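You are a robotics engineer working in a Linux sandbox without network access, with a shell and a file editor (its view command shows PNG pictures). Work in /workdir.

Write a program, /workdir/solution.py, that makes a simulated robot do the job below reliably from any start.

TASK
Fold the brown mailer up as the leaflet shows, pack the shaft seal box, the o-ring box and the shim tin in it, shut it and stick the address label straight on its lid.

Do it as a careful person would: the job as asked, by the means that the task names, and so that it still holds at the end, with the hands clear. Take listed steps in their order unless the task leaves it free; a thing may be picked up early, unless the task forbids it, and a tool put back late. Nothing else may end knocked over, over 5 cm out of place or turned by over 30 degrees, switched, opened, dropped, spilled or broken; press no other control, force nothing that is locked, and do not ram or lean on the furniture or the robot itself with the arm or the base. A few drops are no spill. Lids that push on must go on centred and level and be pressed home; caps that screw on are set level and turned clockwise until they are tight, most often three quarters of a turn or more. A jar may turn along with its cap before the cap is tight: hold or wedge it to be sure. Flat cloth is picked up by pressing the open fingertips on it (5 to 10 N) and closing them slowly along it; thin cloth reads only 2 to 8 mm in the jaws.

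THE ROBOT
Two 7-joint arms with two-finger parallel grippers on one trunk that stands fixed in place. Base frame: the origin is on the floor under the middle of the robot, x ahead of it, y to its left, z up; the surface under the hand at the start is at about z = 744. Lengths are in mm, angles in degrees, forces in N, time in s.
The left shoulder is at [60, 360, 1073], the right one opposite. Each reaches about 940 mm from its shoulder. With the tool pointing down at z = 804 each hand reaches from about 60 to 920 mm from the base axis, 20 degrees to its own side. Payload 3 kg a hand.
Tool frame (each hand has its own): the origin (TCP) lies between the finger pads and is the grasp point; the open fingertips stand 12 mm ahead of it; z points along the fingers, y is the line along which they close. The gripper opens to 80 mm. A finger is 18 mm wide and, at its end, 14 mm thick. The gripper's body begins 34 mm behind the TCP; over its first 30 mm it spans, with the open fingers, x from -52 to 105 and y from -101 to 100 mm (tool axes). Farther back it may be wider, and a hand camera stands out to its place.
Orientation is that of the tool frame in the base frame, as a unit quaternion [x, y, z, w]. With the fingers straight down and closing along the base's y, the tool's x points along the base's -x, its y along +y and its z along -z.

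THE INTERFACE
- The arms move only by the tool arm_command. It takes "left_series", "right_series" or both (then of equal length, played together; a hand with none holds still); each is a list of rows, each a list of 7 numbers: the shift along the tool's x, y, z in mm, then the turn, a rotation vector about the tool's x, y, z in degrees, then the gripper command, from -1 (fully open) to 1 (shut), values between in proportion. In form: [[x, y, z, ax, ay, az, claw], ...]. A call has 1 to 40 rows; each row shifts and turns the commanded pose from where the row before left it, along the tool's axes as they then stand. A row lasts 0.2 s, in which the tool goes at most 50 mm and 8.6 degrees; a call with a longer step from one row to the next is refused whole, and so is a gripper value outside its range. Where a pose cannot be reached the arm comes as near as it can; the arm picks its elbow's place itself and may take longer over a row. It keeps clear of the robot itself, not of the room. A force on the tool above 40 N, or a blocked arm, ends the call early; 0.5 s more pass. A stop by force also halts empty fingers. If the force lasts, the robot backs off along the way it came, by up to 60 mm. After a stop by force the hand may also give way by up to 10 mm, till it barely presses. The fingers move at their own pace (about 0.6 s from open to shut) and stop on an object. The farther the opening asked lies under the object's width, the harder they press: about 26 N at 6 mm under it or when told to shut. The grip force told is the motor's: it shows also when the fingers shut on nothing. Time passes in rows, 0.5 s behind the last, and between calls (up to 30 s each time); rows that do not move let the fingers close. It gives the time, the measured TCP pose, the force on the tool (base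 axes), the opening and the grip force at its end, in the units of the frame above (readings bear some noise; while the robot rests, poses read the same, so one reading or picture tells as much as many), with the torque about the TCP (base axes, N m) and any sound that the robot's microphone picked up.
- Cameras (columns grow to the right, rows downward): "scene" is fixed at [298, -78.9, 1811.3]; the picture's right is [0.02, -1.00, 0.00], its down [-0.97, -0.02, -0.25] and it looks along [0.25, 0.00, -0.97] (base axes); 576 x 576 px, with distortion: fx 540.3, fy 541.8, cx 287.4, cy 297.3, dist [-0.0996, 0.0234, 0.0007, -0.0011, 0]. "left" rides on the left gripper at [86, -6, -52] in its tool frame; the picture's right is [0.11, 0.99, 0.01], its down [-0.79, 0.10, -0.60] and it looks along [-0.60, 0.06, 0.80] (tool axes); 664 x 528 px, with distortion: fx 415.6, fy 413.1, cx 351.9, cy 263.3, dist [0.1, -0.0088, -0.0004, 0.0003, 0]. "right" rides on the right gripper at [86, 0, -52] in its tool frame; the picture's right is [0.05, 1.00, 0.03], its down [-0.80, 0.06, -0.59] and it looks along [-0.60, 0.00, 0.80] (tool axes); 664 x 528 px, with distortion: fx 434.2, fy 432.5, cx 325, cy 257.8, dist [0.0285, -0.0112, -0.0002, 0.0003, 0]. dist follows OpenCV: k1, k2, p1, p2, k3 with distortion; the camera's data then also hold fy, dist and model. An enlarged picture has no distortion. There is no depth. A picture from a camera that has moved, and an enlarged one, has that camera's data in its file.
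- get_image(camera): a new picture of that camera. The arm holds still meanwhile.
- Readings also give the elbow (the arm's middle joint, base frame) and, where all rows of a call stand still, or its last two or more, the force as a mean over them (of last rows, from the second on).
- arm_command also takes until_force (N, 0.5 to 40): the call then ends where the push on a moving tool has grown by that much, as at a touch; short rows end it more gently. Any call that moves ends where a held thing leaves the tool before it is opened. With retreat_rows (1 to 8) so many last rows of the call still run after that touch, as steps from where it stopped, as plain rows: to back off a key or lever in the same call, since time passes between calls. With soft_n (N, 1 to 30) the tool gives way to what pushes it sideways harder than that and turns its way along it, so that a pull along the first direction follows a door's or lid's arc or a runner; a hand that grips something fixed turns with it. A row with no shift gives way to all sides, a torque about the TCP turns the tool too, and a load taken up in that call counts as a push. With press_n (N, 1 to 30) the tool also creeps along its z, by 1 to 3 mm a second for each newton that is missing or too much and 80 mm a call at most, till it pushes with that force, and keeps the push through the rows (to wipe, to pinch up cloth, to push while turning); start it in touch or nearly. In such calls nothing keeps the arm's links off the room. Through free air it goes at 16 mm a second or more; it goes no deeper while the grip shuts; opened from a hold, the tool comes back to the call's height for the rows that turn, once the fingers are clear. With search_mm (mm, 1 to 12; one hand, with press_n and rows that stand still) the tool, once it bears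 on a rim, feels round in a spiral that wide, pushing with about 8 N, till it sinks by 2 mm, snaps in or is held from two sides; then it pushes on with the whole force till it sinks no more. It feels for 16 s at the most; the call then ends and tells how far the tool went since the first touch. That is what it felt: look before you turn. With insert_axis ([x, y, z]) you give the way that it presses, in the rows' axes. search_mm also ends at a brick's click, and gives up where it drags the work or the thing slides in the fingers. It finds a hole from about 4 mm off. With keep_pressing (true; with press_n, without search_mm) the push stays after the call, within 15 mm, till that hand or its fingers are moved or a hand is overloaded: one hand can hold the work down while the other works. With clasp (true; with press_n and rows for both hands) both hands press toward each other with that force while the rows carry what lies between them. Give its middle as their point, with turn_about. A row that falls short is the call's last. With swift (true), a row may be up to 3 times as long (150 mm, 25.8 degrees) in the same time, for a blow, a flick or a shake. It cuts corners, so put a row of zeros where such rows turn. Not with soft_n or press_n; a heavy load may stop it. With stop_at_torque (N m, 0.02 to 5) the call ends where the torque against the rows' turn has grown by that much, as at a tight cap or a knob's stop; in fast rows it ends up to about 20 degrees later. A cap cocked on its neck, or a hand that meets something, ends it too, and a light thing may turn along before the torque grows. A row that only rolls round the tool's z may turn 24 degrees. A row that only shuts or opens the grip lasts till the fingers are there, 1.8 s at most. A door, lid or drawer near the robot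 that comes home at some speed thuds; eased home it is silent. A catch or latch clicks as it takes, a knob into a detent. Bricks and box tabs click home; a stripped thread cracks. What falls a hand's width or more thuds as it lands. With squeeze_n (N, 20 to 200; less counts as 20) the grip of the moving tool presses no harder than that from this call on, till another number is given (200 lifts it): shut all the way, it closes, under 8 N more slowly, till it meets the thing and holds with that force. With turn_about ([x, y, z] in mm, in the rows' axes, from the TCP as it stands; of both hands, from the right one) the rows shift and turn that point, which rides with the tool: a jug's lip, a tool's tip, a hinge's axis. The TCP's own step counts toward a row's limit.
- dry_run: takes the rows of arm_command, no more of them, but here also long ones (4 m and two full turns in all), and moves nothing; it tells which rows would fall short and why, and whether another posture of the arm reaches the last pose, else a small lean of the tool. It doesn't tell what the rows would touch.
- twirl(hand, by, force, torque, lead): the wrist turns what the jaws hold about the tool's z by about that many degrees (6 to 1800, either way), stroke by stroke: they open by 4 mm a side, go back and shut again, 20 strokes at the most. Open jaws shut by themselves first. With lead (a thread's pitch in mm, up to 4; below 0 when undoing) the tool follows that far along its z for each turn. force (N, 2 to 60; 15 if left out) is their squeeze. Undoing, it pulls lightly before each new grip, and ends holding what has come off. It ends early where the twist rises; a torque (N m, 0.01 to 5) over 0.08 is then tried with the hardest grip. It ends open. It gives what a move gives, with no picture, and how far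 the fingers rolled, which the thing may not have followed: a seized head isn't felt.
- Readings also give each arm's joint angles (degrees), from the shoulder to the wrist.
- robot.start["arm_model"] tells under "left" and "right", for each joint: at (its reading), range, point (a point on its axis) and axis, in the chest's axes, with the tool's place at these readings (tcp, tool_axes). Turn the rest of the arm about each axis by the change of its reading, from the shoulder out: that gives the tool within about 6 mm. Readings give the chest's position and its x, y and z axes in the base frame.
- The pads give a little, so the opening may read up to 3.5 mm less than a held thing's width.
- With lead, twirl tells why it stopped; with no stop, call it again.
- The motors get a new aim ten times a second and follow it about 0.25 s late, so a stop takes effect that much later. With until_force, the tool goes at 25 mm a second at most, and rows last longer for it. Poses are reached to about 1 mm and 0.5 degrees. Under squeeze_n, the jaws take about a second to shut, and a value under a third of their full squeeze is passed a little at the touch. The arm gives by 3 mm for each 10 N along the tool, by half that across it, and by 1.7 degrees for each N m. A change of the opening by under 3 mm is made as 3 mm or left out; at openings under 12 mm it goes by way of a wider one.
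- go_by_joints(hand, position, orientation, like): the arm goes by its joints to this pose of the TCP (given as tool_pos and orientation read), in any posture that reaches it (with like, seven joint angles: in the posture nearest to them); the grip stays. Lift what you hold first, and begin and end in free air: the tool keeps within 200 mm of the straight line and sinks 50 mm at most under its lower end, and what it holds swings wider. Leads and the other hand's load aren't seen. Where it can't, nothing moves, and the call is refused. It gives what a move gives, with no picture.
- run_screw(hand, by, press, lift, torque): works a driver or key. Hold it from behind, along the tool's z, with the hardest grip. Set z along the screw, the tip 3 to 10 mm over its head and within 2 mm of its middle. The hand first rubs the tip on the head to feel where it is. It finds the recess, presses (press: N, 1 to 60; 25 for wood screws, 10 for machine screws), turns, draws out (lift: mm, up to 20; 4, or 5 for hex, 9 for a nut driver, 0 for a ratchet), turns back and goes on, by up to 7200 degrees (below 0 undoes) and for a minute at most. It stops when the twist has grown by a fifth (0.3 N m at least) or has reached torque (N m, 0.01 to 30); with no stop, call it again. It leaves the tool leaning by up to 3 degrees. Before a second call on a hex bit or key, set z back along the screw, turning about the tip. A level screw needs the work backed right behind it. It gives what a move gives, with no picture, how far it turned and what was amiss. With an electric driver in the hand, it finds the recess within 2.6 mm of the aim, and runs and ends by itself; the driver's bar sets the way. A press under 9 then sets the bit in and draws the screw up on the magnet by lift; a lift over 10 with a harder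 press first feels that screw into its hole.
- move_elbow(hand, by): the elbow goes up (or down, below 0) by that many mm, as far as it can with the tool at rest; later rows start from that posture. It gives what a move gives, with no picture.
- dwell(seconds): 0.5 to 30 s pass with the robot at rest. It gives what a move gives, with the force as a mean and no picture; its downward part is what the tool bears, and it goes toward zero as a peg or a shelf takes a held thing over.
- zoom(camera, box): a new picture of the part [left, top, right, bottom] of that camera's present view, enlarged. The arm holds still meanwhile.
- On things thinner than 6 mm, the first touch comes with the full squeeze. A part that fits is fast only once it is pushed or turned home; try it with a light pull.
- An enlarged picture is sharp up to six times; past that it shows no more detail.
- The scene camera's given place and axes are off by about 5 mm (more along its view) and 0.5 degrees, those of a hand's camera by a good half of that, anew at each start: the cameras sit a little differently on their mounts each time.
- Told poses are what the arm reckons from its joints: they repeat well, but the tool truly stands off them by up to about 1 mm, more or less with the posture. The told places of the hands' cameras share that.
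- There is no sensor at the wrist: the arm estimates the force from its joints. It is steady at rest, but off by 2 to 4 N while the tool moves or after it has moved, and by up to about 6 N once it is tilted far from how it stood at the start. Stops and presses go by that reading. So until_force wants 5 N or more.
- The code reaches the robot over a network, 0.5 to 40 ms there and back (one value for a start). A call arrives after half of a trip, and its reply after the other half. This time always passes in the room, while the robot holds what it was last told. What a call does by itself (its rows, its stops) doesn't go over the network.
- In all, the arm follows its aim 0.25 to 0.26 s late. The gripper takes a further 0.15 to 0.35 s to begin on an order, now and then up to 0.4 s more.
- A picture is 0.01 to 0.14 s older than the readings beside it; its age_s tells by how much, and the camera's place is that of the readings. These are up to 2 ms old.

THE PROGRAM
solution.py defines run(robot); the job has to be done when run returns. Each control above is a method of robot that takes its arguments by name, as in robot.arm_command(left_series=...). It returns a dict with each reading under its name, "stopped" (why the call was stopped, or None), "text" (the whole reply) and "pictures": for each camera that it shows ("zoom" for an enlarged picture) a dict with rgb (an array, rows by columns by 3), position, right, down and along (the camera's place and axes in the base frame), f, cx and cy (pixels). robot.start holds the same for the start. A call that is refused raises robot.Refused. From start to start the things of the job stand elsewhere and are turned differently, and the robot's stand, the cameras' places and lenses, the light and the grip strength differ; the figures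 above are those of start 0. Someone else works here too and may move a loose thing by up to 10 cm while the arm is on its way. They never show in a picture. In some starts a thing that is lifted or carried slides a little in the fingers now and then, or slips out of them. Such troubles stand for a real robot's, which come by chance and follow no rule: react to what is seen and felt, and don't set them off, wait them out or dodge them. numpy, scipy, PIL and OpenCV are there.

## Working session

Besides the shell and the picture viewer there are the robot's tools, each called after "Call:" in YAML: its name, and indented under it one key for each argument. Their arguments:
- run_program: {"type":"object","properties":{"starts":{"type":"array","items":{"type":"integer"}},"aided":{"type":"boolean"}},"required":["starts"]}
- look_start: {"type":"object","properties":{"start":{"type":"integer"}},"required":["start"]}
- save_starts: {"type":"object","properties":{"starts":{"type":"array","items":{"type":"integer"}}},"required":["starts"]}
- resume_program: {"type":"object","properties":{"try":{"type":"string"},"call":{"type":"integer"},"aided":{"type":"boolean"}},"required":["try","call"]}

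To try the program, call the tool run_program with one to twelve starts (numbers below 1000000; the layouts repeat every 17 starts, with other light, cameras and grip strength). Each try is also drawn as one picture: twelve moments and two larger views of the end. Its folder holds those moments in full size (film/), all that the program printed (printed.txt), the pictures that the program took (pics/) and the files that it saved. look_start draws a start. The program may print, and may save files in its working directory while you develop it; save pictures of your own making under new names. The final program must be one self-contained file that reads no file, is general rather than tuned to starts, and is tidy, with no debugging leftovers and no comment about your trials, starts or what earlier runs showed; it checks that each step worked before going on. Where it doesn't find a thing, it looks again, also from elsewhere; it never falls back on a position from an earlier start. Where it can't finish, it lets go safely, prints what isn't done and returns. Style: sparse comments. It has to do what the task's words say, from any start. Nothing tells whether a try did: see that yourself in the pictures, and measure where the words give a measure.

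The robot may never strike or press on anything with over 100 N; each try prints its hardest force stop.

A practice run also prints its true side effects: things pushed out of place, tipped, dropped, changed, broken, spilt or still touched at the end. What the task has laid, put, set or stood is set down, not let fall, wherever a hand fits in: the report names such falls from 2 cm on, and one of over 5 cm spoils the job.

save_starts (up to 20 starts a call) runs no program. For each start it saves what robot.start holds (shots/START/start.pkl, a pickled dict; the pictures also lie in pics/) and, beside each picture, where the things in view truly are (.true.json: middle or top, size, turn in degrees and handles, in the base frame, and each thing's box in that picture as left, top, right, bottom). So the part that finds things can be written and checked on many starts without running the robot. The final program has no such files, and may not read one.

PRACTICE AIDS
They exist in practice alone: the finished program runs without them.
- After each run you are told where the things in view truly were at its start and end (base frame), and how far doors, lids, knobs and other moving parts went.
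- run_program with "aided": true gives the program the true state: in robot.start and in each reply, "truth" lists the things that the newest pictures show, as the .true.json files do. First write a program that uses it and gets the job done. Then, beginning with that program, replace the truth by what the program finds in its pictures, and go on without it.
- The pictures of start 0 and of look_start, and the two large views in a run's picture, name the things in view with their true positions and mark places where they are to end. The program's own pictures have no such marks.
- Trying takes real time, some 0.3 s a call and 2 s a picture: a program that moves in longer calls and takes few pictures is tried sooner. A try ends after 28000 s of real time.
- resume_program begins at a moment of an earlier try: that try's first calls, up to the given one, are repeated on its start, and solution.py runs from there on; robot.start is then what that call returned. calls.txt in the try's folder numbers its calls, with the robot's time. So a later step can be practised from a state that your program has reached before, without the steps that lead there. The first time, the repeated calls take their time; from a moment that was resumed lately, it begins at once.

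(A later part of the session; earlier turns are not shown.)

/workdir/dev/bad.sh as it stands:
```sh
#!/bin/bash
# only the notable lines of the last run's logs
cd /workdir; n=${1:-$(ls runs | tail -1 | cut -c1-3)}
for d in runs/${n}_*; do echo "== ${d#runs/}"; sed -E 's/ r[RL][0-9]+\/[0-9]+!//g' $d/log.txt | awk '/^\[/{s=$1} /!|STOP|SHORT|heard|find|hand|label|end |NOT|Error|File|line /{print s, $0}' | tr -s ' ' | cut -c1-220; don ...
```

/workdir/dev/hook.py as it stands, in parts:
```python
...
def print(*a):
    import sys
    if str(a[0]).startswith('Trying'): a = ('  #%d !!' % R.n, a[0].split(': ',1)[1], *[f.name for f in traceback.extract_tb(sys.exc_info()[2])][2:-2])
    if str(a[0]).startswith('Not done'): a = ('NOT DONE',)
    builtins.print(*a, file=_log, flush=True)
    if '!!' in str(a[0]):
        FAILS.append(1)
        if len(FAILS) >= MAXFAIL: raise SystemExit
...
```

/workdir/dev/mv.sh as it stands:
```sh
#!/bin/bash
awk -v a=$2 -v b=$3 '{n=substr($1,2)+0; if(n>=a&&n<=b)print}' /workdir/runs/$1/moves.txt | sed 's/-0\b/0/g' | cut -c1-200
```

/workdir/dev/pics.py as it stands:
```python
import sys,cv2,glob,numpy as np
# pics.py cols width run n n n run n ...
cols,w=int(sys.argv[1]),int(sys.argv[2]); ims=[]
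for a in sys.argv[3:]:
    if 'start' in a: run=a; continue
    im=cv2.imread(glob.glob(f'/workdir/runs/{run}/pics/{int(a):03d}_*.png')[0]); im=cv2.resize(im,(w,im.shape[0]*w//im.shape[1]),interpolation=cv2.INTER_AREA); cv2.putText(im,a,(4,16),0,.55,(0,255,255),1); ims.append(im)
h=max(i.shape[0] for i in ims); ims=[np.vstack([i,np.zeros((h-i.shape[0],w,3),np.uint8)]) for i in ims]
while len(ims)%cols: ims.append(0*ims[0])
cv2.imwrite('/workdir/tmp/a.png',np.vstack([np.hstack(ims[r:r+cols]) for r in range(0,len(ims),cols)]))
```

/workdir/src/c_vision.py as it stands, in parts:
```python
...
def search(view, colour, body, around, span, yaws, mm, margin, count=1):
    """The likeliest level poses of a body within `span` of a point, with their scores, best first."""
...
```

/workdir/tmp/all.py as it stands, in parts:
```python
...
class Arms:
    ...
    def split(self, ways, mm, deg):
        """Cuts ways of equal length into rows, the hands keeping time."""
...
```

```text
truly, at the start (base frame, mm): brown mailer middle [474.0, 75.0, 745.0], turned -68.0 degrees; shaft seal box middle [616.0, 368.0, 752.0], turned 80.0 degrees; brown mailer inside top [478.0, 76.0, 746.0], turned -68.0 degrees; o-ring box middle [499.0, 524.0, 752.0], turned 4.0 degrees; shim tin middle [378.0, 438.0, 752.0], turned 157.0 degrees; address label middle [635.0, -177.0, 819.0], turned -94.0 degrees; brown mailer right outer wall middle [522.0, -41.0, 745.0], turned to -0.0 degrees (shut 90.0, open 0.0); brown mailer right wall top middle [535.0, -73.0, 745.0], turned to 0.0 degrees (shut 90.0, open 0.0); brown mailer right inner wall middle [548.0, -105.0, 745.0], turned to 0.0 degrees (shut 90.0, open 0.0); brown mailer right back ear middle [601.0, 1.0, 745.0], turned to 0.0 degrees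 (shut 90.0, open 0.0); brown mailer right front ear middle [436.0, -67.0, 745.0], turned to -0.0 degrees (shut 90.0, open 0.0); brown mailer back wall middle [558.0, 109.0, 745.0], turned to -0.0 degrees (shut 90.0, open 0.0); label feeder middle [676.0, -180.0, 781.0], turned -94.0 degrees; brown mailer right lid wing middle [681.0, 46.0, 745.0], turned to 0.0 degrees (shut 90.0, open 0.0); brown mailer front wall middle [391.0, 40.0, 745.0], turned to 0.0 degrees (shut 90.0, open 0.0); brown mailer lid middle [640.0, 143.0, 745.0], turned to -0.0 degrees (shut 90.0, open 0.0)
truly, at the end (base frame, mm): brown mailer middle [500.0, 220.0, 745.0], turned -121.0 degrees; address label middle [491.0, 203.0, 808.0], turned -121.0 degrees; brown mailer left wall top middle [546.0, 297.0, 808.0], turned to 83.8 degrees (shut 90.0, open 0.0); brown mailer left front ear middle [518.0, 314.0, 775.0], turned to 89.5 degrees (shut 90.0, open 0.0); brown mailer right wall top middle [454.0, 142.0, 809.0], turned to 79.7 degrees (shut 90.0, open 0.0); brown mailer left lid wing middle [543.0, 290.0, 782.0], turned to 89.1 degrees (shut 90.0, open 0.0); brown mailer left outer wall middle [548.0, 300.0, 777.0], turned to 89.6 degrees (shut 90.0, open 0.0); brown mailer left inner wall middle [544.0, 294.0, 778.0], turned to 95.5 degrees (shut 90.0, open 0.0); label feeder middle [676.0, -180.0, 781.0], turned -94.0 degrees; brown mailer right outer wall middle [452.0, 140.0, 777.0], turned to 89.6 degrees (shut 90.0, open 0.0); brown mailer right lid wing middle [458.0, 149.0, 782.0], turned to 89.1 degrees (shut 90.0, open 0.0); brown mailer right inner wall middle [456.0, 146.0, 778.0], turned to 99.5 degrees (shut 90.0, open 0.0); brown mailer lid middle [501.0, 219.0, 806.0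], turned to 91.5 degrees (shut 90.0, open 0.0); brown mailer front wall middle [449.0, 250.0, 776.0], turned to 89.4 degrees (shut 90.0, open 0.0); brown mailer tuck flap middle [452.0, 249.0, 775.0], turned to 88.1 degrees (shut 90.0, open 0.0); brown mailer back wall middle [550.0, 190.0, 777.0], turned to 90.8 degrees (shut 90.0, open 0.0)
truly, parts that move: brown mailer right outer wall turns from 90 (shut) to 0 (open) degrees: -0 at the start, -0 to 90.4 on the way, 89.6 at the end; brown mailer right wall top turns from 90 (shut) to 0 (open) degrees: 0 at the start, 0 to 91.9 on the way, 79.7 at the end; brown mailer right inner wall turns from 90 (shut) to 0 (open) degrees: 0 at the start, 0 to 109.9 on the way, 99.5 at the end; brown mailer right back ear turns from 90 (shut) to 0 (open) degrees: 0 at the start, -33.9 to 146.8 on the way, 89.5 at the end; brown mailer right front ear turns from 90 (shut) to 0 (open) degrees: -0 at the start, -0 to 152.5 on the way, 89.5 at the end; brown mailer back wall turns from 90 (shut) to 0 (open) degrees: -0 at the start, -0 to 149.7 on the way, 90.8 at the end; brown mailer right lid wing turns from 90 (shut) to 0 (open) degrees: 0 at the start, 0 to 147.1 on the way, 89.1 at the end; brown mailer front wall turns from 90 (shut) to 0 (open) degrees: 0 at the start, 0 to 127.4 on the way, 89.4 at the end

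start 135: the program ran to its end; ended at 877 s after 572 calls; force stops 0; side effects: so rings was dropped, not set down; o-ring box was let fall 8 cm into its place; picture: runs/090_start135/film.png
truly, at the start (base frame, mm): brown mailer middle [581.0, 110.0, 742.0], turned -67.0 degrees; shaft seal box middle [753.0, 468.0, 750.0], turned 95.0 degrees; brown mailer inside top [585.0, 112.0, 743.0], turned -67.0 degrees; o-ring box middle [635.0, 385.0, 748.0], turned 128.0 degrees; shim tin middle [528.0, 385.0, 749.0], turned -80.0 degrees; address label middle [738.0, -91.0, 815.0], turned -117.0 degrees; brown mailer right front ear middle [544.0, -31.0, 742.0], turned to -0.0 degrees (shut 90.0, open 0.0); brown mailer front wall middle [498.0, 75.0, 742.0], turned to 0.0 degrees (shut 90.0, open 0.0); brown mailer right outer wall middle [630.0, -5.0, 742.0], turned to -0.0 degrees (shut 90.0, open 0.0); brown mailer right wall top middle [643.0, -37.0, 742.0], turned to 0.0 degrees (shut 90.0, open 0.0); brown mailer right inner wall middle [656.0, -69.0, 742.0], turned to 0.0 degrees (shut 90.0, open 0.0); brown mailer left inner wall middle [506.0, 289.0, 742.0], turned to 0.0 degrees (shut 90.0, open 0.0); brown mailer left wall top middle [520.0, 258.0, 742.0], turned to 0.0 degrees (shut 90.0, open 0.0); brown mailer left outer wall middle [533.0, 225.0, 742.0], turned to -0.0 degrees (shut 90.0, open 0.0); brown mailer left back ear middle [619.0, 252.0, 742.0], turned to 0.0 degrees (shut 90.0, open 0.0); brown mailer left front ear middle [454.0, 183.0, 742.0], turned to -0.0 degrees (shut 90.0, open 0.0)
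truly, at the end (base frame, mm): brown mailer middle [528.0, 189.0, 742.0], turned -121.0 degrees; address label middle [685.0, -62.0, 740.0], turned -118.0 degrees; brown mailer left wall top middle [574.0, 266.0, 805.0], turned to 84.9 degrees (shut 90.0, open 0.0); brown mailer right wall top middle [482.0, 111.0, 805.0], turned to 81.6 degrees (shut 90.0, open 0.0); brown mailer left lid wing middle [571.0, 259.0, 779.0], turned to 89.1 degrees (shut 90.0, open 0.0); brown mailer left outer wall middle [576.0, 269.0, 773.0], turned to 89.6 degrees (shut 90.0, open 0.0); brown mailer left inner wall middle [572.0, 263.0, 774.0], turned to 94.4 degrees (shut 90.0, open 0.0); brown mailer right outer wall middle [480.0, 108.0, 773.0], turned to 89.6 degrees (shut 90.0, open 0.0); brown mailer right lid wing middle [486.0, 118.0, 779.0], turned to 89.9 degrees (shut 90.0, open 0.0); brown mailer right inner wall middle [484.0, 114.0, 775.0], turned to 97.7 degrees (shut 90.0, open 0.0); brown mailer lid middle [528.0, 189.0, 802.0], turned to 91.2 degrees (shut 90.0, open 0.0); brown mailer front wall middle [477.0, 219.0, 773.0], turned to 89.3 degrees (shut 90.0, open 0.0); brown mailer tuck flap middle [479.0, 218.0, 772.0], turned to 88.4 degrees (shut 90.0, open 0.0); label feeder middle [774.0, -109.0, 778.0], turned -117.0 degrees; brown mailer back wall middle [578.0, 159.0, 773.0], turned to 91.1 degrees (shut 90.0, open 0.0)
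truly, parts that move: brown mailer right front ear turns from 90 (shut) to 0 (open) degrees: -0 at the start, -0 to 153.4 on the way, 89.5 at the end; brown mailer front wall turns from 90 (shut) to 0 (open) degrees: 0 at the start, 0 to 127.8 on the way, 89.3 at the end; brown mailer right outer wall turns from 90 (shut) to 0 (open) degrees: -0 at the start, -0.1 to 90.4 on the way, 89.6 at the end; brown mailer right wall top turns from 90 (shut) to 0 (open) degrees: 0 at the start, -0.2 to 98.4 on the way, 81.6 at the end; brown mailer right inner wall turns from 90 (shut) to 0 (open) degrees: 0 at the start, 0 to 103.7 on the way, 97.7 at the end; brown mailer left inner wall turns from 90 (shut) to 0 (open) degrees: 0 at the start, 0 to 97 on the way, 94.4 at the end; brown mailer left wall top turns from 90 (shut) to 0 (open) degrees: 0 at the start, 0 to 98.1 on the way, 84.9 at the end; brown mailer left outer wall turns from 90 (shut) to 0 (open) degrees: -0 at the start, -0 to 90.3 on the way, 89.6 at the end

start 122: the program ran to its end; ended at 1155 s after 745 calls; force stops 1, the hardest at 40 N; side effects: none; picture: runs/090_start122/film.png
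truly, at the start (base frame, mm): brown mailer middle [557.0, -10.0, 749.0], turned 43.0 degrees; shaft seal box middle [357.0, 301.0, 757.0], turned 126.0 degrees; brown mailer inside top [555.0, -7.0, 751.0], turned 43.0 degrees; o-ring box middle [561.0, 282.0, 756.0], turned 18.0 degrees; shim tin middle [673.0, 238.0, 756.0], turned 45.0 degrees; address label middle [513.0, -346.0, 823.0], turned -117.0 degrees; mailer leaflet middle [840.0, -211.0, 881.0], turned -95.0 degrees; label feeder middle [549.0, -364.0, 785.0], turned -117.0 degrees; brown mailer right lid wing middle [513.0, 194.0, 749.0], turned to 0.0 degrees (shut 90.0, open 0.0); brown mailer left front ear middle [533.0, -155.0, 749.0], turned to -0.0 degrees (shut 90.0, open 0.0); brown mailer front wall middle [619.0, -77.0, 749.0], turned to 0.0 degrees (shut 90.0, open 0.0); brown mailer right back ear middle [582.0, 134.0, 749.0], turned to 0.0 degrees (shut 90.0, open 0.0); brown mailer left outer wall middle [466.0, -95.0, 749.0], turned to -0.0 degrees (shut 90.0, open 0.0); brown mailer left wall top middle [440.0, -119.0, 749.0], turned to 0.0 degrees (shut 90.0, open 0.0); brown mailer tuck flap middle [378.0, 184.0, 749.0], turned to -0.0 degrees (shut 90.0, open 0.0); brown mailer right inner wall middle [700.0, 121.0, 749.0], turned to 0.0 degrees (shut 90.0, open 0.0)
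truly, at the end (base frame, mm): brown mailer middle [474.0, 35.0, 749.0], turned -121.0 degrees; shaft seal box middle [517.0, 45.0, 760.0], turned 149.0 degrees; o-ring box middle [465.0, -2.0, 759.0], turned -29.0 degrees; shim tin middle [474.0, 72.0, 759.0], turned 48.0 degrees; address label middle [480.0, 7.0, 853.0], turned -121.0 degrees; brown mailer left lid wing middle [516.0, 105.0, 836.0], turned to 90.3 degrees (shut 90.0, open 0.0); label feeder middle [549.0, -365.0, 785.0], turned -116.0 degrees; brown mailer tuck flap middle [431.0, 60.0, 884.0], turned to 63.5 degrees (shut 90.0, open 0.0); brown mailer left wall top middle [520.0, 112.0, 813.0], turned to 85.9 degrees (shut 90.0, open 0.0); brown mailer left outer wall middle [522.0, 115.0, 781.0], turned to 89.6 degrees (shut 90.0, open 0.0); brown mailer left inner wall middle [518.0, 109.0, 782.0], turned to 93.4 degrees (shut 90.0, open 0.0); brown mailer lid middle [489.0, 26.0, 853.0], turned to 44.3 degrees (shut 90.0, open 0.0); brown mailer right lid wing middle [432.0, -36.0, 836.0], turned to 89.5 degrees (shut 90.0, open 0.0); brown mailer right wall top middle [428.0, -43.0, 813.0], turned to 81.3 degrees (shut 90.0, open 0.0); brown mailer front wall middle [424.0, 64.0, 781.0], turned to 91.0 degrees (shut 90.0, open 0.0); brown mailer right outer wall middle [427.0, -46.0, 781.0], turned to 89.6 degrees (shut 90.0, open 0.0)
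truly, parts that move: brown mailer right lid wing turns from 90 (shut) to 0 (open) degrees: 0 at the start, 0 to 152.5 on the way, 89.5 at the end; brown mailer left front ear turns from 90 (shut) to 0 (open) degrees: -0 at the start, -0 to 157.7 on the way, 89.5 at the end; brown mailer front wall turns from 90 (shut) to 0 (open) degrees: 0 at the start, 0 to 128 on the way, 91 at the end; brown mailer right back ear turns from 90 (shut) to 0 (open) degrees: 0 at the start, -34.5 to 149.3 on the way, 89.5 at the end; brown mailer left outer wall turns from 90 (shut) to 0 (open) degrees: -0 at the start, -0 to 90.4 on the way, 89.6 at the end; brown mailer left wall top turns from 90 (shut) to 0 (open) degrees: 0 at the start, -0.3 to 98.9 on the way, 85.9 at the end; brown mailer tuck flap turns from 90 (shut) to 0 (open) degrees: -0 at the start, -6.4 to 133.3 on the way, 63.5 at the end; brown mailer right inner wall turns from 90 (shut) to 0 (open) degrees: 0 at the start, 0 to 109.7 on the way, 98 at the end

start 125: the program ran to its end; ended at 971 s after 653 calls; force stops 0; side effects: none; picture: runs/090_start125/film.png
truly, at the start (base frame, mm): brown mailer middle [525.0, -54.0, 751.0], turned -77.0 degrees; shaft seal box middle [713.0, 213.0, 759.0], turned -62.0 degrees; brown mailer inside top [529.0, -53.0, 753.0], turned -77.0 degrees; o-ring box middle [592.0, 296.0, 758.0], turned 131.0 degrees; shim tin middle [374.0, 261.0, 758.0], turned -72.0 degrees; address label middle [678.0, -276.0, 825.0], turned -94.0 degrees; label feeder middle [718.0, -279.0, 787.0], turned -94.0 degrees; brown mailer right inner wall middle [570.0, -243.0, 751.0], turned to 0.0 degrees (shut 90.0, open 0.0); brown mailer right wall top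 middle [562.0, -209.0, 751.0], turned to 0.0 degrees (shut 90.0, open 0.0); brown mailer right outer wall middle [554.0, -175.0, 751.0], turned to -0.0 degrees (shut 90.0, open 0.0); brown mailer right back ear middle [639.0, -147.0, 751.0], turned to 0.0 degrees (shut 90.0, open 0.0); brown mailer right front ear middle [465.0, -187.0, 751.0], turned to -0.0 degrees (shut 90.0, open 0.0); brown mailer right lid wing middle [725.0, -115.0, 751.0], turned to 0.0 degrees (shut 90.0, open 0.0); brown mailer back wall middle [614.0, -33.0, 751.0], turned to -0.0 degrees (shut 90.0, open 0.0); brown mailer front wall middle [437.0, -74.0, 751.0], turned to 0.0 degrees (shut 90.0, open 0.0); brown mailer left inner wall middle [481.0, 135.0, 751.0], turned to 0.0 degrees (shut 90.0, open 0.0)
truly, at the end (base frame, mm): brown mailer middle [529.0, 38.0, 751.0], turned -105.0 degrees; address label middle [524.0, 20.0, 813.0], turned -105.0 degrees; brown mailer left wall top middle [553.0, 125.0, 815.0], turned to 81.4 degrees (shut 90.0, open 0.0); brown mailer right wall top middle [506.0, -49.0, 815.0], turned to 81.2 degrees (shut 90.0, open 0.0); brown mailer left outer wall middle [554.0, 128.0, 783.0], turned to 89.6 degrees (shut 90.0, open 0.0); brown mailer left lid wing middle [551.0, 117.0, 788.0], turned to 89.5 degrees (shut 90.0, open 0.0); brown mailer left inner wall middle [552.0, 121.0, 784.0], turned to 97.9 degrees (shut 90.0, open 0.0); label feeder middle [718.0, -278.0, 787.0], turned -94.0 degrees; brown mailer right outer wall middle [505.0, -52.0, 783.0], turned to 89.6 degrees (shut 90.0, open 0.0); brown mailer right lid wing middle [508.0, -42.0, 788.0], turned to 89.1 degrees (shut 90.0, open 0.0); brown mailer right inner wall middle [507.0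, -45.0, 784.0], turned to 98.0 degrees (shut 90.0, open 0.0); brown mailer lid middle [530.0, 38.0, 812.0], turned to 91.2 degrees (shut 90.0, open 0.0); brown mailer front wall middle [472.0, 54.0, 782.0], turned to 89.3 degrees (shut 90.0, open 0.0); brown mailer tuck flap middle [475.0, 53.0, 781.0], turned to 88.4 degrees (shut 90.0, open 0.0); brown mailer back wall middle [586.0, 23.0, 783.0], turned to 91.1 degrees (shut 90.0, open 0.0)
truly, parts that move: brown mailer right inner wall turns from 90 (shut) to 0 (open) degrees: 0 at the start, -0.1 to 108.4 on the way, 98 at the end; brown mailer right wall top turns from 90 (shut) to 0 (open) degrees: 0 at the start, -0.2 to 98.8 on the way, 81.2 at the end; brown mailer right outer wall turns from 90 (shut) to 0 (open) degrees: -0 at the start, -0 to 90.4 on the way, 89.6 at the end; brown mailer right back ear turns from 90 (shut) to 0 (open) degrees: 0 at the start, -40.4 to 150.8 on the way, 89.5 at the end; brown mailer right front ear turns from 90 (shut) to 0 (open) degrees: -0 at the start, -0 to 150.5 on the way, 89.5 at the end; brown mailer right lid wing turns from 90 (shut) to 0 (open) degrees: 0 at the start, 0 to 149.9 on the way, 89.1 at the end; brown mailer back wall turns from 90 (shut) to 0 (open) degrees: -0 at the start, -0 to 151.3 on the way, 91.1 at the end; brown mailer front wall turns from 90 (shut) to 0 (open) degrees: 0 at the start, 0 to 127.8 on the way, 89.3 at the end
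```

```bash
cd /workdir; dev/bad.sh 090 | cut -c1-220; echo; tail -32 runs/090_start135/log.txt | cut -c1-220; echo; tail -32 runs/090_start122/log.txt | cut -c1-220; grep -h "  label\|in hand\|on lid" runs/090*/log.txt
```

```text
== 090_start122
[0] #49 find o-ring box True err (1,-2,1,0) size (-5,-1,-0)
[0] #49 find shaft seal box True err (1,-2,0,-10) size (-2,1,-0)
[2] #255 STOP row 2 (right hand): 40 N 
[3] #344 look 0.96,0.96 B90/90 L5/5 T11 feR76/86! beR84/83
[3] #355 look 1.00 feR76/86! sR48
[4] #386 look 0.86 T16/11!
[4] #427 look 0.88,0.89 B89/90 L-12/-13 T6 feL72/88! beL84
[4] #439 look 0.83 ERR[-2.2 -0.4 -0.1] t0 sR94/90! feL72/88! sL49
[11] #666 look 0.87 moved(1,3,-1) L90/43! T90/64!
[12] #695 in hand [ 1.6 0.2 -0.1 0.2 -44.5] 1.00 86 -1 0
[12] #697 look 0.62,0.62,0.36 moved(-7,-2,-3) L90/48! T90/69!
[13] #727 look 0.14,0.15,0.11,0.19,0.16 ERR[ -1.1 -61.4 -11.6] t0 L90/44! T90/64!
[13] label [345.4 101.5 -7.3] [20.9 19.6 0. ]
[13] #731 !! the mailer is not seen as expected press_home <lambda>
[13] #733 look 0.14,0.15,0.11,0.21,0.16 ERR[ -1.1 -61.4 -11.6] t0 L90/44! T90/64!
[13] #737 !! the mailer is not seen as expected
[13] #739 look 0.14,0.15,0.11,0.19,0.16 ERR[ -1.1 -61.4 -11.6] t0 L90/44! T90/64!
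[13] #743 !! the mailer is not seen as expected
[13] NOT DONE
[13] end #745 t1155 cpu 105 real 1914
== 090_start123
[4] #328 look 0.92 moved(3,-1,0) sR96/90!
[4] #357 look 0.92 B89/90 L-12/-14 T5 sR98/90! feL84/85 beL84
[4] #367 look 0.95 sR100/90! sL47
[12] #627 in hand [ -0.5 1.7 0.2 0. -43.5] 0.80 87 -1 0
[13] label [ 19.4 -5. 179.8] [20.1 -4.7 0. ]
[13] end #674 t979 cpu 67 real 1577
== 090_start125
[3] #196 !! the shim tin is not gripped take clear_for
[12] #612 in hand [ 1.9 0.1 0.3 -0.7 -42.9] 0.87 86 1 0
[13] label [ 18. -2. -179.2] [18.7 -0.2 0. ]
[13] end #653 t971 cpu 64 real 1540
== 090_start126
[0] #51 find o-ring box True err (2,0,-1,0) size (-4,-3,-1)
[0] #51 find shaft seal box True err (2,-1,1,1) size (-3,-1,1)
[0] #51 find shim tin False 
[0] #61 find shim tin True err (2,-0,-1,-0) size (-3,-4,-0)
[5] #376 look 0.85 L-69 T79 wR1/36!
[6] #383 look 0.91 ERR[-2.1 -1.1 0.2] t0 wR1/36!
[6] #391 look 0.90 ERR[-1.8 -1.5 -0.3] t0 wR1/36!
[6] #408 look 0.87 ERR[-1.6 -0.7 0.2] t0 L-72 wR1/36! wL93/93
[9] #479 find shaft seal box True err (1,0,1,0) size (-2,-3,1)
[12] #578 in hand [ 1.4 0.8 0.4 0.1 -42.4] 0.90 87 1 0
[13] label [ 21.2 -0.8 179.7] [20.2 -0.3 0. ]
[13] end #618 t950 cpu 57 real 1542
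== 090_start127
[4] #341 STOP row 7 (left hand): 44 N 
[12] #593 in hand [ -0.2 1.2 0.1 0.6 -44.3] 0.81 86 -1 0
[13] label [ 19.8 -1. -179.3] [19.9 -0.5 1. ]
[13] end #637 t956 cpu 59 real 1584
== 090_start128
[0] #47 find o-ring box True err (0,-2,1,1) size (-3,-3,1)
[0] #47 find shim tin True err (1,-3,1,0) size (-2,-1,0)
[2] #144 find o-ring box True err (-1,1,1,0) size (-3,-1,1)
[4] #332 look 0.96,0.96 B89/90 L-11/-13 T5 feL76/86! beL85
[4] #342 look 0.99 ERR[-1.5 -1.6 -0.3] t0 feL76/87! sL47
[8] #461 find o-ring box True err (1,-0,1,0) size (-3,-1,1)
[10] #518 look 0.86 wL95/91!
[11] #554 STOP row 6 (right hand): the held thing left the tool
[12] #586 in hand [ 1.3 1.1 0.2 -0.1 -42.8] 0.95 86 1 0
[13] label [ 19.9 -1.3 -179.6] [20.2 -1.1 0. ]
[13] end #629 t962 cpu 64 real 1630
== 090_start129
[0] #44 find o-ring box True err (0,-1,-0,1) size (-4,-4,-1)
[2] #114 STOP row 1 (right hand): 62 N 
[2] #143 !! the back wall did not come up
[3] #268 look 0.95,0.95 B90/90 L6/5 T9 feR76/84! beR84
[3] #281 look 0.98 feR76/84! sR48
[9] #524 look 0.99 wL94/90!
[10] #545 look 0.98 wL94/90!
[12] #621 in hand [ -0.2 0.1 0.2 0.2 -43.7] 0.83 86 -1 0
[13] label [ 20.8 -0.8 179.8] [21.1 -1.6 -1. ]
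[13] end #664 t1002 cpu 63 real 1612
== 090_start130
[0] #43 find o-ring box True err (1,-3,-0,0) size (-4,-4,-1)
[0] #43 find shaft seal box True err (1,-2,0,9) size (0,0,-0)
[1] #50 !! the shim tin is not gripped clear_for
[7] #402 STOP row 7 (left hand): the held thing left the tool
[7] #404 !! the shaft seal box slipped out take clear_for make_room
[7] #412 find shaft seal box True err (1,1,-0,-0) size (-1,-4,-0)
[7] #419 STOP row 12 (left hand): the held thing left the tool
[7] #421 !! the shaft seal box slipped out take clear_for make_room
[7] #431 find shaft seal box False 
[7] #437 find shaft seal box True err (2,-3,0,-0) size (-2,-3,-0)
[11] #588 look 0.99,0.98 moved(2,1,-1) L86/91!
[12] #615 in hand [ 0.5 0.8 0.3 0.2 -43.4] 0.87 86 -1 0
[13] label [ 19.2 -3.2 -179.9] [19.2 -1.8 0. ]
[13] end #659 t1018 cpu 61 real 1577
== 090_start131
[2] #159 STOP row 8 (left hand): 40 N 
[12] #576 in hand [ -1.3 2. 0.2 -1. -43.3] 0.87 83 -1 35
[13] label [ 20.1 -2.4 179.9] [20.8 -1.5 0. ]
[13] end #615 t929 cpu 59 real 1543
== 090_start132
[0] #43 find o-ring box True err (2,-1,0,0) size (-1,-3,1)
[4] #325 !! the side wall did not come up
[12] #592 in hand [ 0.8 4.7 0.4 0.5 -41.7] 0.98 87 1 0
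[13] label [ 18. -0.1 -179.6] [19.6 0.1 0. ]
[13] end #634 t978 cpu 63 real 1586
== 090_start134
[3] #167 !! the shaft seal box is not gripped take clear_for
[3] #175 find shaft seal box True err (-2,0,0,-0) size (-2,4,1)
[12] #602 in hand [ -0.4 4.6 0.4 -0.6 -42.7] 0.84 86 1 0
[12] #615 SHORT [('right', '(40,58,46,83,-82,91,48)', 'row 2: the arm would meet the other arm; short by 10.0 mm and 2.0 degrees)')]
[12] #615 !! a pose was out of reach play go move <lambda>
[12] #621 in hand [ -9.2 13.2 0.1 -5. -43.8] 0.53 88 1 0
[12] #634 SHORT [('right', '(43,60,43,83,-87,90,50)', 'row 2: the arm would meet the other arm; short by 32.0 mm and 6.0 degrees)')]
[12] #634 !! a pose was out of reach play go move <lambda>
[12] #638 SHORT [('right', '(37,54,43,82,-83,90,41)', 'row 7: the arm would meet the other arm; short by 4.0 mm and 0.0 degrees)')]
[12] #640 in hand [ -8.6 22. 0. -5.7 -50.1] 0.53 96 1 0
[12] #653 SHORT [('right', '(43,59,43,83,-88,89,50)', 'row 2: the arm would meet the other arm; short by 33.0 mm and 6.0 degrees)')]
[12] #653 !! a pose was out of reach play go move <lambda>
[12] NOT DONE
[12] end #658 t993 cpu 71 real 1622
== 090_start135
[8] #446 STOP row 4 (left hand): the held thing left the tool
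[9] #473 find shaft seal box True err (4,2,-16,-0) size (2,3,-1)
[10] #496 find shim tin True err (0,2,-16,-0) size (-3,2,0)
[12] #548 find address label False 
[12] #548 !! the label is not on its feeder
[12] #559 find address label False 
[12] #559 !! the label is not on its feeder
[12] #570 find address label False 
[12] #570 !! the label is not on its feeder
[12] NOT DONE
[12] end #572 t877 cpu 57 real 1461

[5] #326 t550 
  #326 route (590,-50,-105) -> (560,70,-90)
  #328 look 0.92 ERR[ 0.8  2.8 -0.1] t0 moved(0,-3,0)
  #336 look 0.86 ERR[0.2 3.9 0.3] t0 moved(-3,0,-0)
  #356 look 0.99 moved(0,3,0) L-69 T79
[6] #359 t600 
  #359 route (564,73,-90) -> (530,70,-90)
  #393 look 1.00 L-73 wL89/88
[7] #396 t649 
  #396 route (530,72,-90) -> (500,190,-90)
  #407 look 0.98 ERR[ 1.3 -1.7  0.6] t2 moved(-2,3,-1)
  #431 look 1.00 L-74 wR89/90
[8] #434 t703 
  #446 STOP row 4 (left hand): the held thing left the tool
[9] #453 t728 
  #473 find shaft seal box True err (4,2,-16,-0) size (2,3,-1)
[10] #476 t754 
  #496 find shim tin True err (0,2,-16,-0) size (-3,2,0)
[11] #499 t779 
  #499 route (502,193,-91) -> (530,190,-120)
  #505 look 0.88 ERR[ 0.8  2.4 -0.4] t0 moved(0,-3,-0)
  #513 look 0.95 ERR[ 0.4  3.3 -0.1] t0
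  #539 look 0.99 moved(3,-2,-1) L88
[12] #542 t848 
  #548 find address label False 
  #548 !! the label is not on its feeder
  #559 find address label False 
  #559 !! the label is not on its feeder
  #570 find address label False 
  #570 !! the label is not on its feeder
NOT DONE
end #572 t877 cpu 57 real 1461

  #439 look 0.83 ERR[-2.2 -0.4 -0.1] t0 sR94/90! feL72/88! sL49
  #466 look 0.93 sL90/90
[5] #469 t780 
  #469 route (499,131,-105) -> (499,131,-105)
  #494 look 0.98 L-68 T80
[6] #497 t823 
  #497 route (499,129,-105) -> (499,129,-105)
  #520 look 0.98,0.98 L-73 wL94/92
[7] #523 t862 
  #523 route (499,128,-105) -> (590,130,-90)
  #534 look 0.96 ERR[ 0.6 -1.4  0. ] t2
  #551 look 0.99 L-73 wR89/90
[8] #554 t910 
[9] #577 t935 
[10] #600 t960 
[11] #623 t984 
  #623 route (593,130,-90) -> (530,10,-105)
  #637 look 0.99 moved(2,-0,-0)
  #666 look 0.87 moved(1,3,-1) L90/43! T90/64!
[12] #669 t1051 
  #695 in hand [  1.6   0.2  -0.1   0.2 -44.5] 1.00 86 -1 0
  #697 look 0.62,0.62,0.36 moved(-7,-2,-3) L90/48! T90/69!
[13] #721 t1122 
  #727 look 0.14,0.15,0.11,0.19,0.16 ERR[ -1.1 -61.4 -11.6] t0 L90/44! T90/64!
  label [345.4 101.5  -7.3] [20.9 19.6  0. ]
  #731 !! the mailer is not seen as expected press_home <lambda>
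  #733 look 0.14,0.15,0.11,0.21,0.16 ERR[ -1.1 -61.4 -11.6] t0 L90/44! T90/64!
  #737 !! the mailer is not seen as expected
  #739 look 0.14,0.15,0.11,0.19,0.16 ERR[ -1.1 -61.4 -11.6] t0 L90/44! T90/64!
  #743 !! the mailer is not seen as expected
NOT DONE
end #745 t1155 cpu 105 real 1914
  #695 in hand [  1.6   0.2  -0.1   0.2 -44.5] 1.00 86 -1 0
  label [345.4 101.5  -7.3] [20.9 19.6  0. ]
  #627 in hand [ -0.5   1.7   0.2   0.  -43.5] 0.80 87 -1 0
  #672 on lid [ 19.5  -5.2 179.5  -2.4] 1.00 192
  label [ 19.4  -5.  179.8] [20.1 -4.7  0. ]
  #612 in hand [  1.9   0.1   0.3  -0.7 -42.9] 0.87 86 1 0
  #651 on lid [  18.    -2.1 -179.5   -2. ] 1.00 192
  label [  18.    -2.  -179.2] [18.7 -0.2  0. ]
  #578 in hand [  1.4   0.8   0.4   0.1 -42.4] 0.90 87 1 0
  #616 on lid [ 21.3  -0.9 179.5  -2.1] 1.00 192
  label [ 21.2  -0.8 179.7] [20.2 -0.3  0. ]
  #593 in hand [ -0.2   1.2   0.1   0.6 -44.3] 0.81 86 -1 0
  #635 on lid [  19.8   -1.3 -179.6   -1.9] 1.00 192
  label [  19.8   -1.  -179.3] [19.9 -0.5  1. ]
  #586 in hand [  1.3   1.1   0.2  -0.1 -42.8] 0.95 86 1 0
  #627 on lid [  20.    -1.4 -180.    -2.1] 1.00 192
  label [  19.9   -1.3 -179.6] [20.2 -1.1  0. ]
  #621 in hand [ -0.2   0.1   0.2   0.2 -43.7] 0.83 86 -1 0
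  #662 on lid [ 20.8  -0.9 179.5  -1.7] 1.00 192
  label [ 20.8  -0.8 179.8] [21.1 -1.6 -1. ]
  #615 in hand [  0.5   0.8   0.3   0.2 -43.4] 0.87 86 -1 0
  #657 on lid [  19.2   -3.4 -180.2   -1.6] 1.00 192
  label [  19.2   -3.2 -179.9] [19.2 -1.8  0. ]
  #576 in hand [ -1.3   2.    0.2  -1.  -43.3] 0.87 83 -1 35
  #613 on lid [ 20.2  -2.4 179.7  -2.1] 1.00 192
  label [ 20.1  -2.4 179.9] [20.8 -1.5  0. ]
  #592 in hand [  0.8   4.7   0.4   0.5 -41.7] 0.98 87 1 0
  #632 on lid [  18.    -0.3 -179.9   -1.5] 1.00 192
  label [  18.    -0.1 -179.6] [19.6  0.1  0. ]
  #602 in hand [ -0.4   4.6   0.4  -0.6 -42.7] 0.84 86 1 0
  #621 in hand [ -9.2  13.2   0.1  -5.  -43.8] 0.53 88 1 0
  #640 in hand [ -8.6  22.    0.   -5.7 -50.1] 0.53 96 1 0
```

```bash
cd /workdir && dev/mv.sh 090_start122 636 666 | cut -c1-200; echo; dev/mv.sh 090_start135 438 452 | cut -c1-200; ls runs/090_start122/pics | grep png | tail -32 | tr '\n' ' '
```

```text
#636  l(-88,-34,37) f(-1,0,-2) g10 j32 R(290,58,312) f(-1,2,1) g80 j25 M(2,0,0)/0 t0 
#637  L(-88,-34,37) f(-1,-1,6) g10 j32 r(290,57,312) f(-1,2,0) g80 j25 M(2,0,-1)/0 t0 
#641  l(-90,-34,37) f(-1,-1,9) g10 j32 R(41,150,217) f(1,2,-1) g80 j30 M(0,0,-1)/0 t0 
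#642  l(-90,-34,37) f(-2,-1,8) g10 j32 R(40,150,105) f(1,0,0) g80 j23 M(0,0,-1)/0 t0 T82
#643  l(-90,-34,37) f(-2,-2,8) g10 j32 R(41,130,107) f(0,2,0) g80 j24 M(0,0,-1)/0 t0 T96
#644  l(-90,-34,36) f(-2,-1,8) g10 j32 R(41,15,163) f(0,2,0) g80 j48 M(0,0,-1)/0 t0 L2 T79
#645  l(-90,-34,36) f(0,-1,8) g10 j32 R(26,20,170) f(0,2,0) g80 j36 M(0,0,-1)/0 t0 L0
#646  l(-90,-34,36) f(0,-2,8) g10 j32 R(26,32,175) f(0,-1,1) g80 j22 M(0,0,-1)/0 t0 
#647  l(-90,-34,36) f(-1,-2,7) g10 j32 R(26,41,164) f(1,1,0) g53 j21 M(0,0,-1)/0 t0 
#648  l(-90,-34,36) f(-1,-2,6) g10 j32 R(26,41,161) f(-1,0,2) g46 j24 M(0,0,-1)/0 t0 T91
#649  l(-90,-34,36) f(-2,-2,8) g10 j32 R(26,41,157) f(1,-1,2) g40 j27 M(0,0,-1)/0 t0 T108
#650  l(-90,-34,36) f(-1,-1,6) g10 j32 R(25,44,153) f(1,-1,3) g31 j30 M(0,0,-1)/0 t0 T125
#651  L(-90,-34,36) f(0,-1,-2) g10 j32 r(25,44,153) f(1,0,3) g31 j30 M(0,0,0)/0 t0 
#652  L(-90,-34,36) f(-1,-1,0) g30 j32 r(25,44,153) f(1,0,3) g31 j30 M(0,0,-1)/0 t0 rL86
#653  L(-124,-60,91) f(1,1,0) g30 j28 r(25,44,153) f(2,0,2) g31 j30 M(0,0,-1)/0 t0 
#654  L(-221,-91,127) f(2,1,0) g30 j29 r(26,44,152) f(2,-1,3) g31 j30 M(0,0,-1)/0 t0 
#655  l(-221,-91,126) f(0,1,1) g30 j29 R(26,-18,111) f(-1,2,1) g31 j46 M(1,3,-1)/0 t0 L50 T123
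#656  l(-221,-91,127) f(0,1,1) g30 j29 R(26,-22,112) f(2,1,2) g39 j48 M(1,5,-1)/0 t0 T104
#657  l(-221,-91,127) f(0,1,1) g30 j29 R(25,-29,94) f(2,7,26) g43 j42 M(0,7,-1)/0 t0 L60
#658  l(-221,-91,127) f(0,1,0) g30 j29 R(26,-41,85) f(-1,2,-1) g53 j46 M(1,5,-1)/0 t0 L68 T79
#659  l(-221,-91,127) f(0,0,0) g30 j29 R(25,-48,68) f(7,0,16) g52 j41 M(0,3,-1)/-1 t0 B91 L87 T43
#660  l(-221,-91,127) f(0,0,0) g30 j29 R(25,-48,68) f(7,0,16) g52 j41 M(0,3,-1)/-1 t0 
#661  l(-221,-91,127) f(0,0,0) g30 j29 R(26,-48,101) f(1,1,0) g53 j43 M(0,3,-1)/-1 t0 L66 T63
#662  l(-221,-91,127) f(0,0,0) g30 j29 R(26,-48,171) f(0,2,0) g53 j46 M(0,2,-1)/-1 t0 L43
#663  l(-221,-91,127) f(-2,0,1) g30 j29 R(191,18,259) f(0,2,0) g80 j36 M(0,2,-1)/-1 t0 
#664  l(-222,-91,127) f(0,0,0) g30 j29 R(258,44,295) f(0,1,0) g80 j28 M(0,2,-1)/-1 t0 
#665  l(-221,-91,126) f(0,0,0) g30 j29 R(290,59,313) f(-1,2,-1) g80 j25 M(0,2,-1)/-1 t0 
#666  L(-260,-88,308) f(0,0,-1) g80 j33 r(290,59,313) f(-2,3,-1) g80 j25 M(0,2,-1)/-1 t0 

#438  L(-391,136,87) f(-1,2,1) g60 j41 r(286,-14,308) f(-1,-2,0) g80 j29 M(1,0,0)/1 t0 
#439  L(-390,137,27) f(-1,1,2) g60 j36 r(286,-14,308) f(0,-2,0) g80 j29 M(1,0,0)/1 t0 
#440  L(-391,136,14) f(-1,2,1) g60 j35 r(286,-14,308) f(0,-3,-1) g80 j29 M(1,0,0)/1 t0 
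#441  L(-391,136,7) f(0,2,1) g60 j34 r(286,-14,308) f(0,-3,0) g80 j29 M(1,0,0)/1 t0 
#442  L(-391,137,7) f(0,2,1) g43 j34 r(286,-14,308) f(0,-3,0) g80 j29 M(1,0,0)/1 t0 
#443  L(-391,136,37) f(-3,4,-1) g43 j37 r(285,-14,308) f(0,-2,-1) g80 j29 M(1,0,0)/1 t0 
#444  L(-121,-49,105) f(-1,2,1) g43 j20 r(285,-15,308) f(-1,-2,0) g80 j29 M(1,0,0)/1 t0 
#445  L(-92,-38,103) f(0,2,0) g43 j25 r(285,-15,308) f(-2,-1,1) g80 j29 M(1,0,0)/1 t0 
#446  L(21,3,93) f(-1,3,0) g19 j37 r(285,-15,308) f(1,-2,0) g80 j30 M(1,0,0)/1 t0 
#447  L(31,7,95) f(-1,2,0) g0 j37 R(285,-14,311) f(0,-2,-1) g80 j30 M(1,0,0)/1 t0 
#448  L(31,6,95) f(-2,2,0) g10 j37 r(285,-14,311) f(0,-2,0) g80 j30 M(1,0,0)/1 t0 
#449  L(1,20,166) f(-1,2,0) g80 j43 r(285,-14,311) f(0,0,0) g80 j30 M(1,0,0)/1 t0 
674_left.png 675_zoom.png 676_left.png 677_right.png 684_zoom.png 685_left.png 686_right.png 692_zoom.png 693_left.png 694_right.png 722_zoom.png 723_left.png 724_right.png 728_right.png 730_right.png 751_right.png 754_zoom.png 755_left.png 756_right.png 757_scene.png 784_zoom.png 785_left.png 786_right.png 787_scene.png 790_zoom.png 791_left.png 792_right.png 793_scene.png 796_zoom.png 797_left.png 798_right.png 799_scene.png 
```

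```bash
cd /workdir && cat > dev/shut.py <<'EOF'
import sys,glob,re
for d in sorted(sum([glob.glob(f'/workdir/runs/{r}_*') for r in sys.argv[1:]],[])):
    log=open(d+'/log.txt').read(); m=re.search(r'\[11\] #(\d+)',log)
    if not m: continue
    L=[l for l in open(d+'/moves.txt') if int(l.split()[0][1:])>int(m[1])]
    i=next(i for i,l in enumerate(L) if re.search(r'L\(-2[12]\d,-\d+,1[23]\d\)',l))
    o=''
    for l in [l for l in L[i+1:] if 'elbow' not in l][:4]:
        m=re.search(r'R\S+ f(\S+) (g\d+) j\d+ M\(\S+?,(\S+?),\S+ t\S+ (.*)',l)
        o+=' | %s %s y%s %s'%m.groups() if m else ' | ?'
    print(d[-3:],o)
EOF
python3 dev/shut.py 083 086 090; python3 dev/pics.py 3 520 090_start122 722 723 724
```

```text
t10  | (-1,-3,5) g29 y1 L51 T129 | (-1,-2,3) g35 y0 T116 | (0,-3,3) g38 y6 L68 T106 | (-1,-1,3) g53 y2 
t11  | (-1,-2,2) g32 y2 L50 | (-3,-1,3) g38 y1 T113 | (-4,-3,4) g38 y6 L68 T107 | (-0,-2,3) g53 y3 T104
t12  | (-1,-1,4) g31 y0 L50 | (0,-1,1) g38 y-1 T116 | (-1,-0,1) g38 y4 L69 T110 | (-2,1,3) g53 y2 T104
t13  | (1,-2,1) g32 y1 L48 T131 | (2,-0,2) g38 y-0 T118 | (1,-1,1) g38 y4 L68 T113 | (2,-1,1) g53 y1 T104
t15  | (-0,1,2) g32 y1 L50 T126 | (-1,1,1) g38 y0 T114 | (0,2,2) g38 y4 L69 T107 wR89 | (1,2,1) g53 y1 T104
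rt4  | (1,-4,-2) g31 y3 L50 T127 | (1,-3,-1) g38 y3 T112 | (1,-2,-1) g38 y8 L69 T104 | (1,-1,-3) g53 y5 
rt9  | (2,-1,4) g30 y2 L50 T129 | (4,1,2) g38 y1 T113 | (2,0,4) g38 y6 L69 T106 | (2,1,2) g53 y4 T104
102  | (1,-0,2) g29 y1 L50 | (1,0,3) g38 y-1 T114 | (1,1,2) g38 y5 L68 T107 | (0,1,4) g53 y2 T104
103  | (1,1,2) g30 y1 L50 wL88 | (2,1,3) g38 y-1 T113 | (1,3,5) g38 y4 L68 T107 | (3,2,2) g53 y1 T104
104  | (-0,2,2) g31 y1 L50 | (0,3,0) g36 y0 T119 | (0,2,3) g38 y4 L68 T111 | (0,3,4) g53 y1 T104
105  | (-0,1,4) g31 y2 L50 T125 | (-0,0,3) g38 y2 T109 | (-1,2,5) g38 y6 L68 T104 | (-2,3,3) g53 y3 
107  | (-0,-0,2) g31 y3 L50 T126 | (0,1,0) g38 y2 T113 | (-0,1,2) g38 y6 L68 T107 | (-1,2,1) g53 y4 T104
108  | (0,2,4) g29 y2 L50 T127 | (-1,1,2) g38 y2 T109 | (-0,3,4) g38 y7 L68 T104 | (-2,2,4) g53 y2 
109  | (1,2,2) g31 y-9 L45 T141 | (1,1,3) g38 y-10 T130 | (-1,2,1) g38 y-7 L66 T128 | (-1,3,2) g51 y-11 T107
110  | (0,-1,1) g30 y2 L50 | (1,-1,2) g38 y-1 T114 | (-1,0,2) g38 y5 L68 T108 | (1,0,3) g53 y2 T104
116  | (-2,3,-1) g32 y2 L50 T124 | (0,2,0) g38 y-0 T112 | (-3,6,0) g38 y4 L68 T105 | (-1,5,-0) g53 y1 
118  | (-0,-1,2) g31 y2 L51 T126 | (1,-1,2) g37 y2 T114 | (2,-0,4) g37 y7 L70 T104 | (-1,1,3) g53 y4 
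122  | (-1,2,1) g31 y3 L50 T123 | (2,1,2) g39 y5 T104 | (2,7,26) g43 y7 L60 | (-1,2,-1) g53 y5 L68 T79
123  | (-0,-1,2) g31 y1 L50 T128 | (0,-0,2) g38 y0 T114 | (-0,-0,3) g38 y4 L69 T105 | (-0,1,0) g53 y2 
125  | (-1,1,2) g30 y0 L50 | (-0,0,2) g37 y1 T116 | (1,0,4) g37 y5 L69 T108 | (-2,2,1) g53 y3 T104
126  | (-0,-0,2) g31 y-0 L49 T126 | (1,-1,1) g38 y1 T111 | (-1,-0,0) g38 y5 L68 T104 | (-0,1,0) g52 y2 
127  | (-0,-1,1) g31 y1 L50 | (-0,1,1) g38 y-0 T115 | (-0,-1,3) g38 y5 L69 T108 | (-0,1,1) g53 y3 T104
128  | (1,1,3) g31 y1 L50 T128 | (1,2,2) g39 y-0 T114 | (2,1,2) g38 y3 L66 T111 wR88 | (2,1,2) g38 y6 L69 T106
129  | (0,0,3) g32 y1 L50 | (-1,0,2) g38 y0 T114 | (1,-1,3) g38 y5 L69 T106 | (-0,1,3) g53 y4 T104
130  | (2,0,0) g32 y-0 L49 | (1,0,2) g38 y-1 T115 | (1,-0,3) g38 y4 L68 T107 | (-0,3,2) g53 y1 T104
131  | (-2,-1,4) g30 y1 L51 T126 | (-3,-1,4) g38 y-1 T113 | (-1,1,3) g38 y5 L69 T104 | (-1,1,4) g53 y3 
132  | (-1,-0,2) g32 y1 L50 wR88 | (-2,-1,2) g38 y-0 T116 | (1,0,2) g38 y4 L68 T109 | (2,-1,2) g54 y2 T104
134  | (1,-1,2) g30 y3 L50 wL88 | (1,0,1) g38 y2 T115 | (0,-3,2) g38 y5 L68 T110 | (0,-0,2) g53 y2 T104
135  | (1,2,2) g31 y-1 L49 wL88 | (3,1,1) g38 y-2 T116 | (1,1,2) g38 y3 L67 T110 | (2,-0,2) g53 y1 T104
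```

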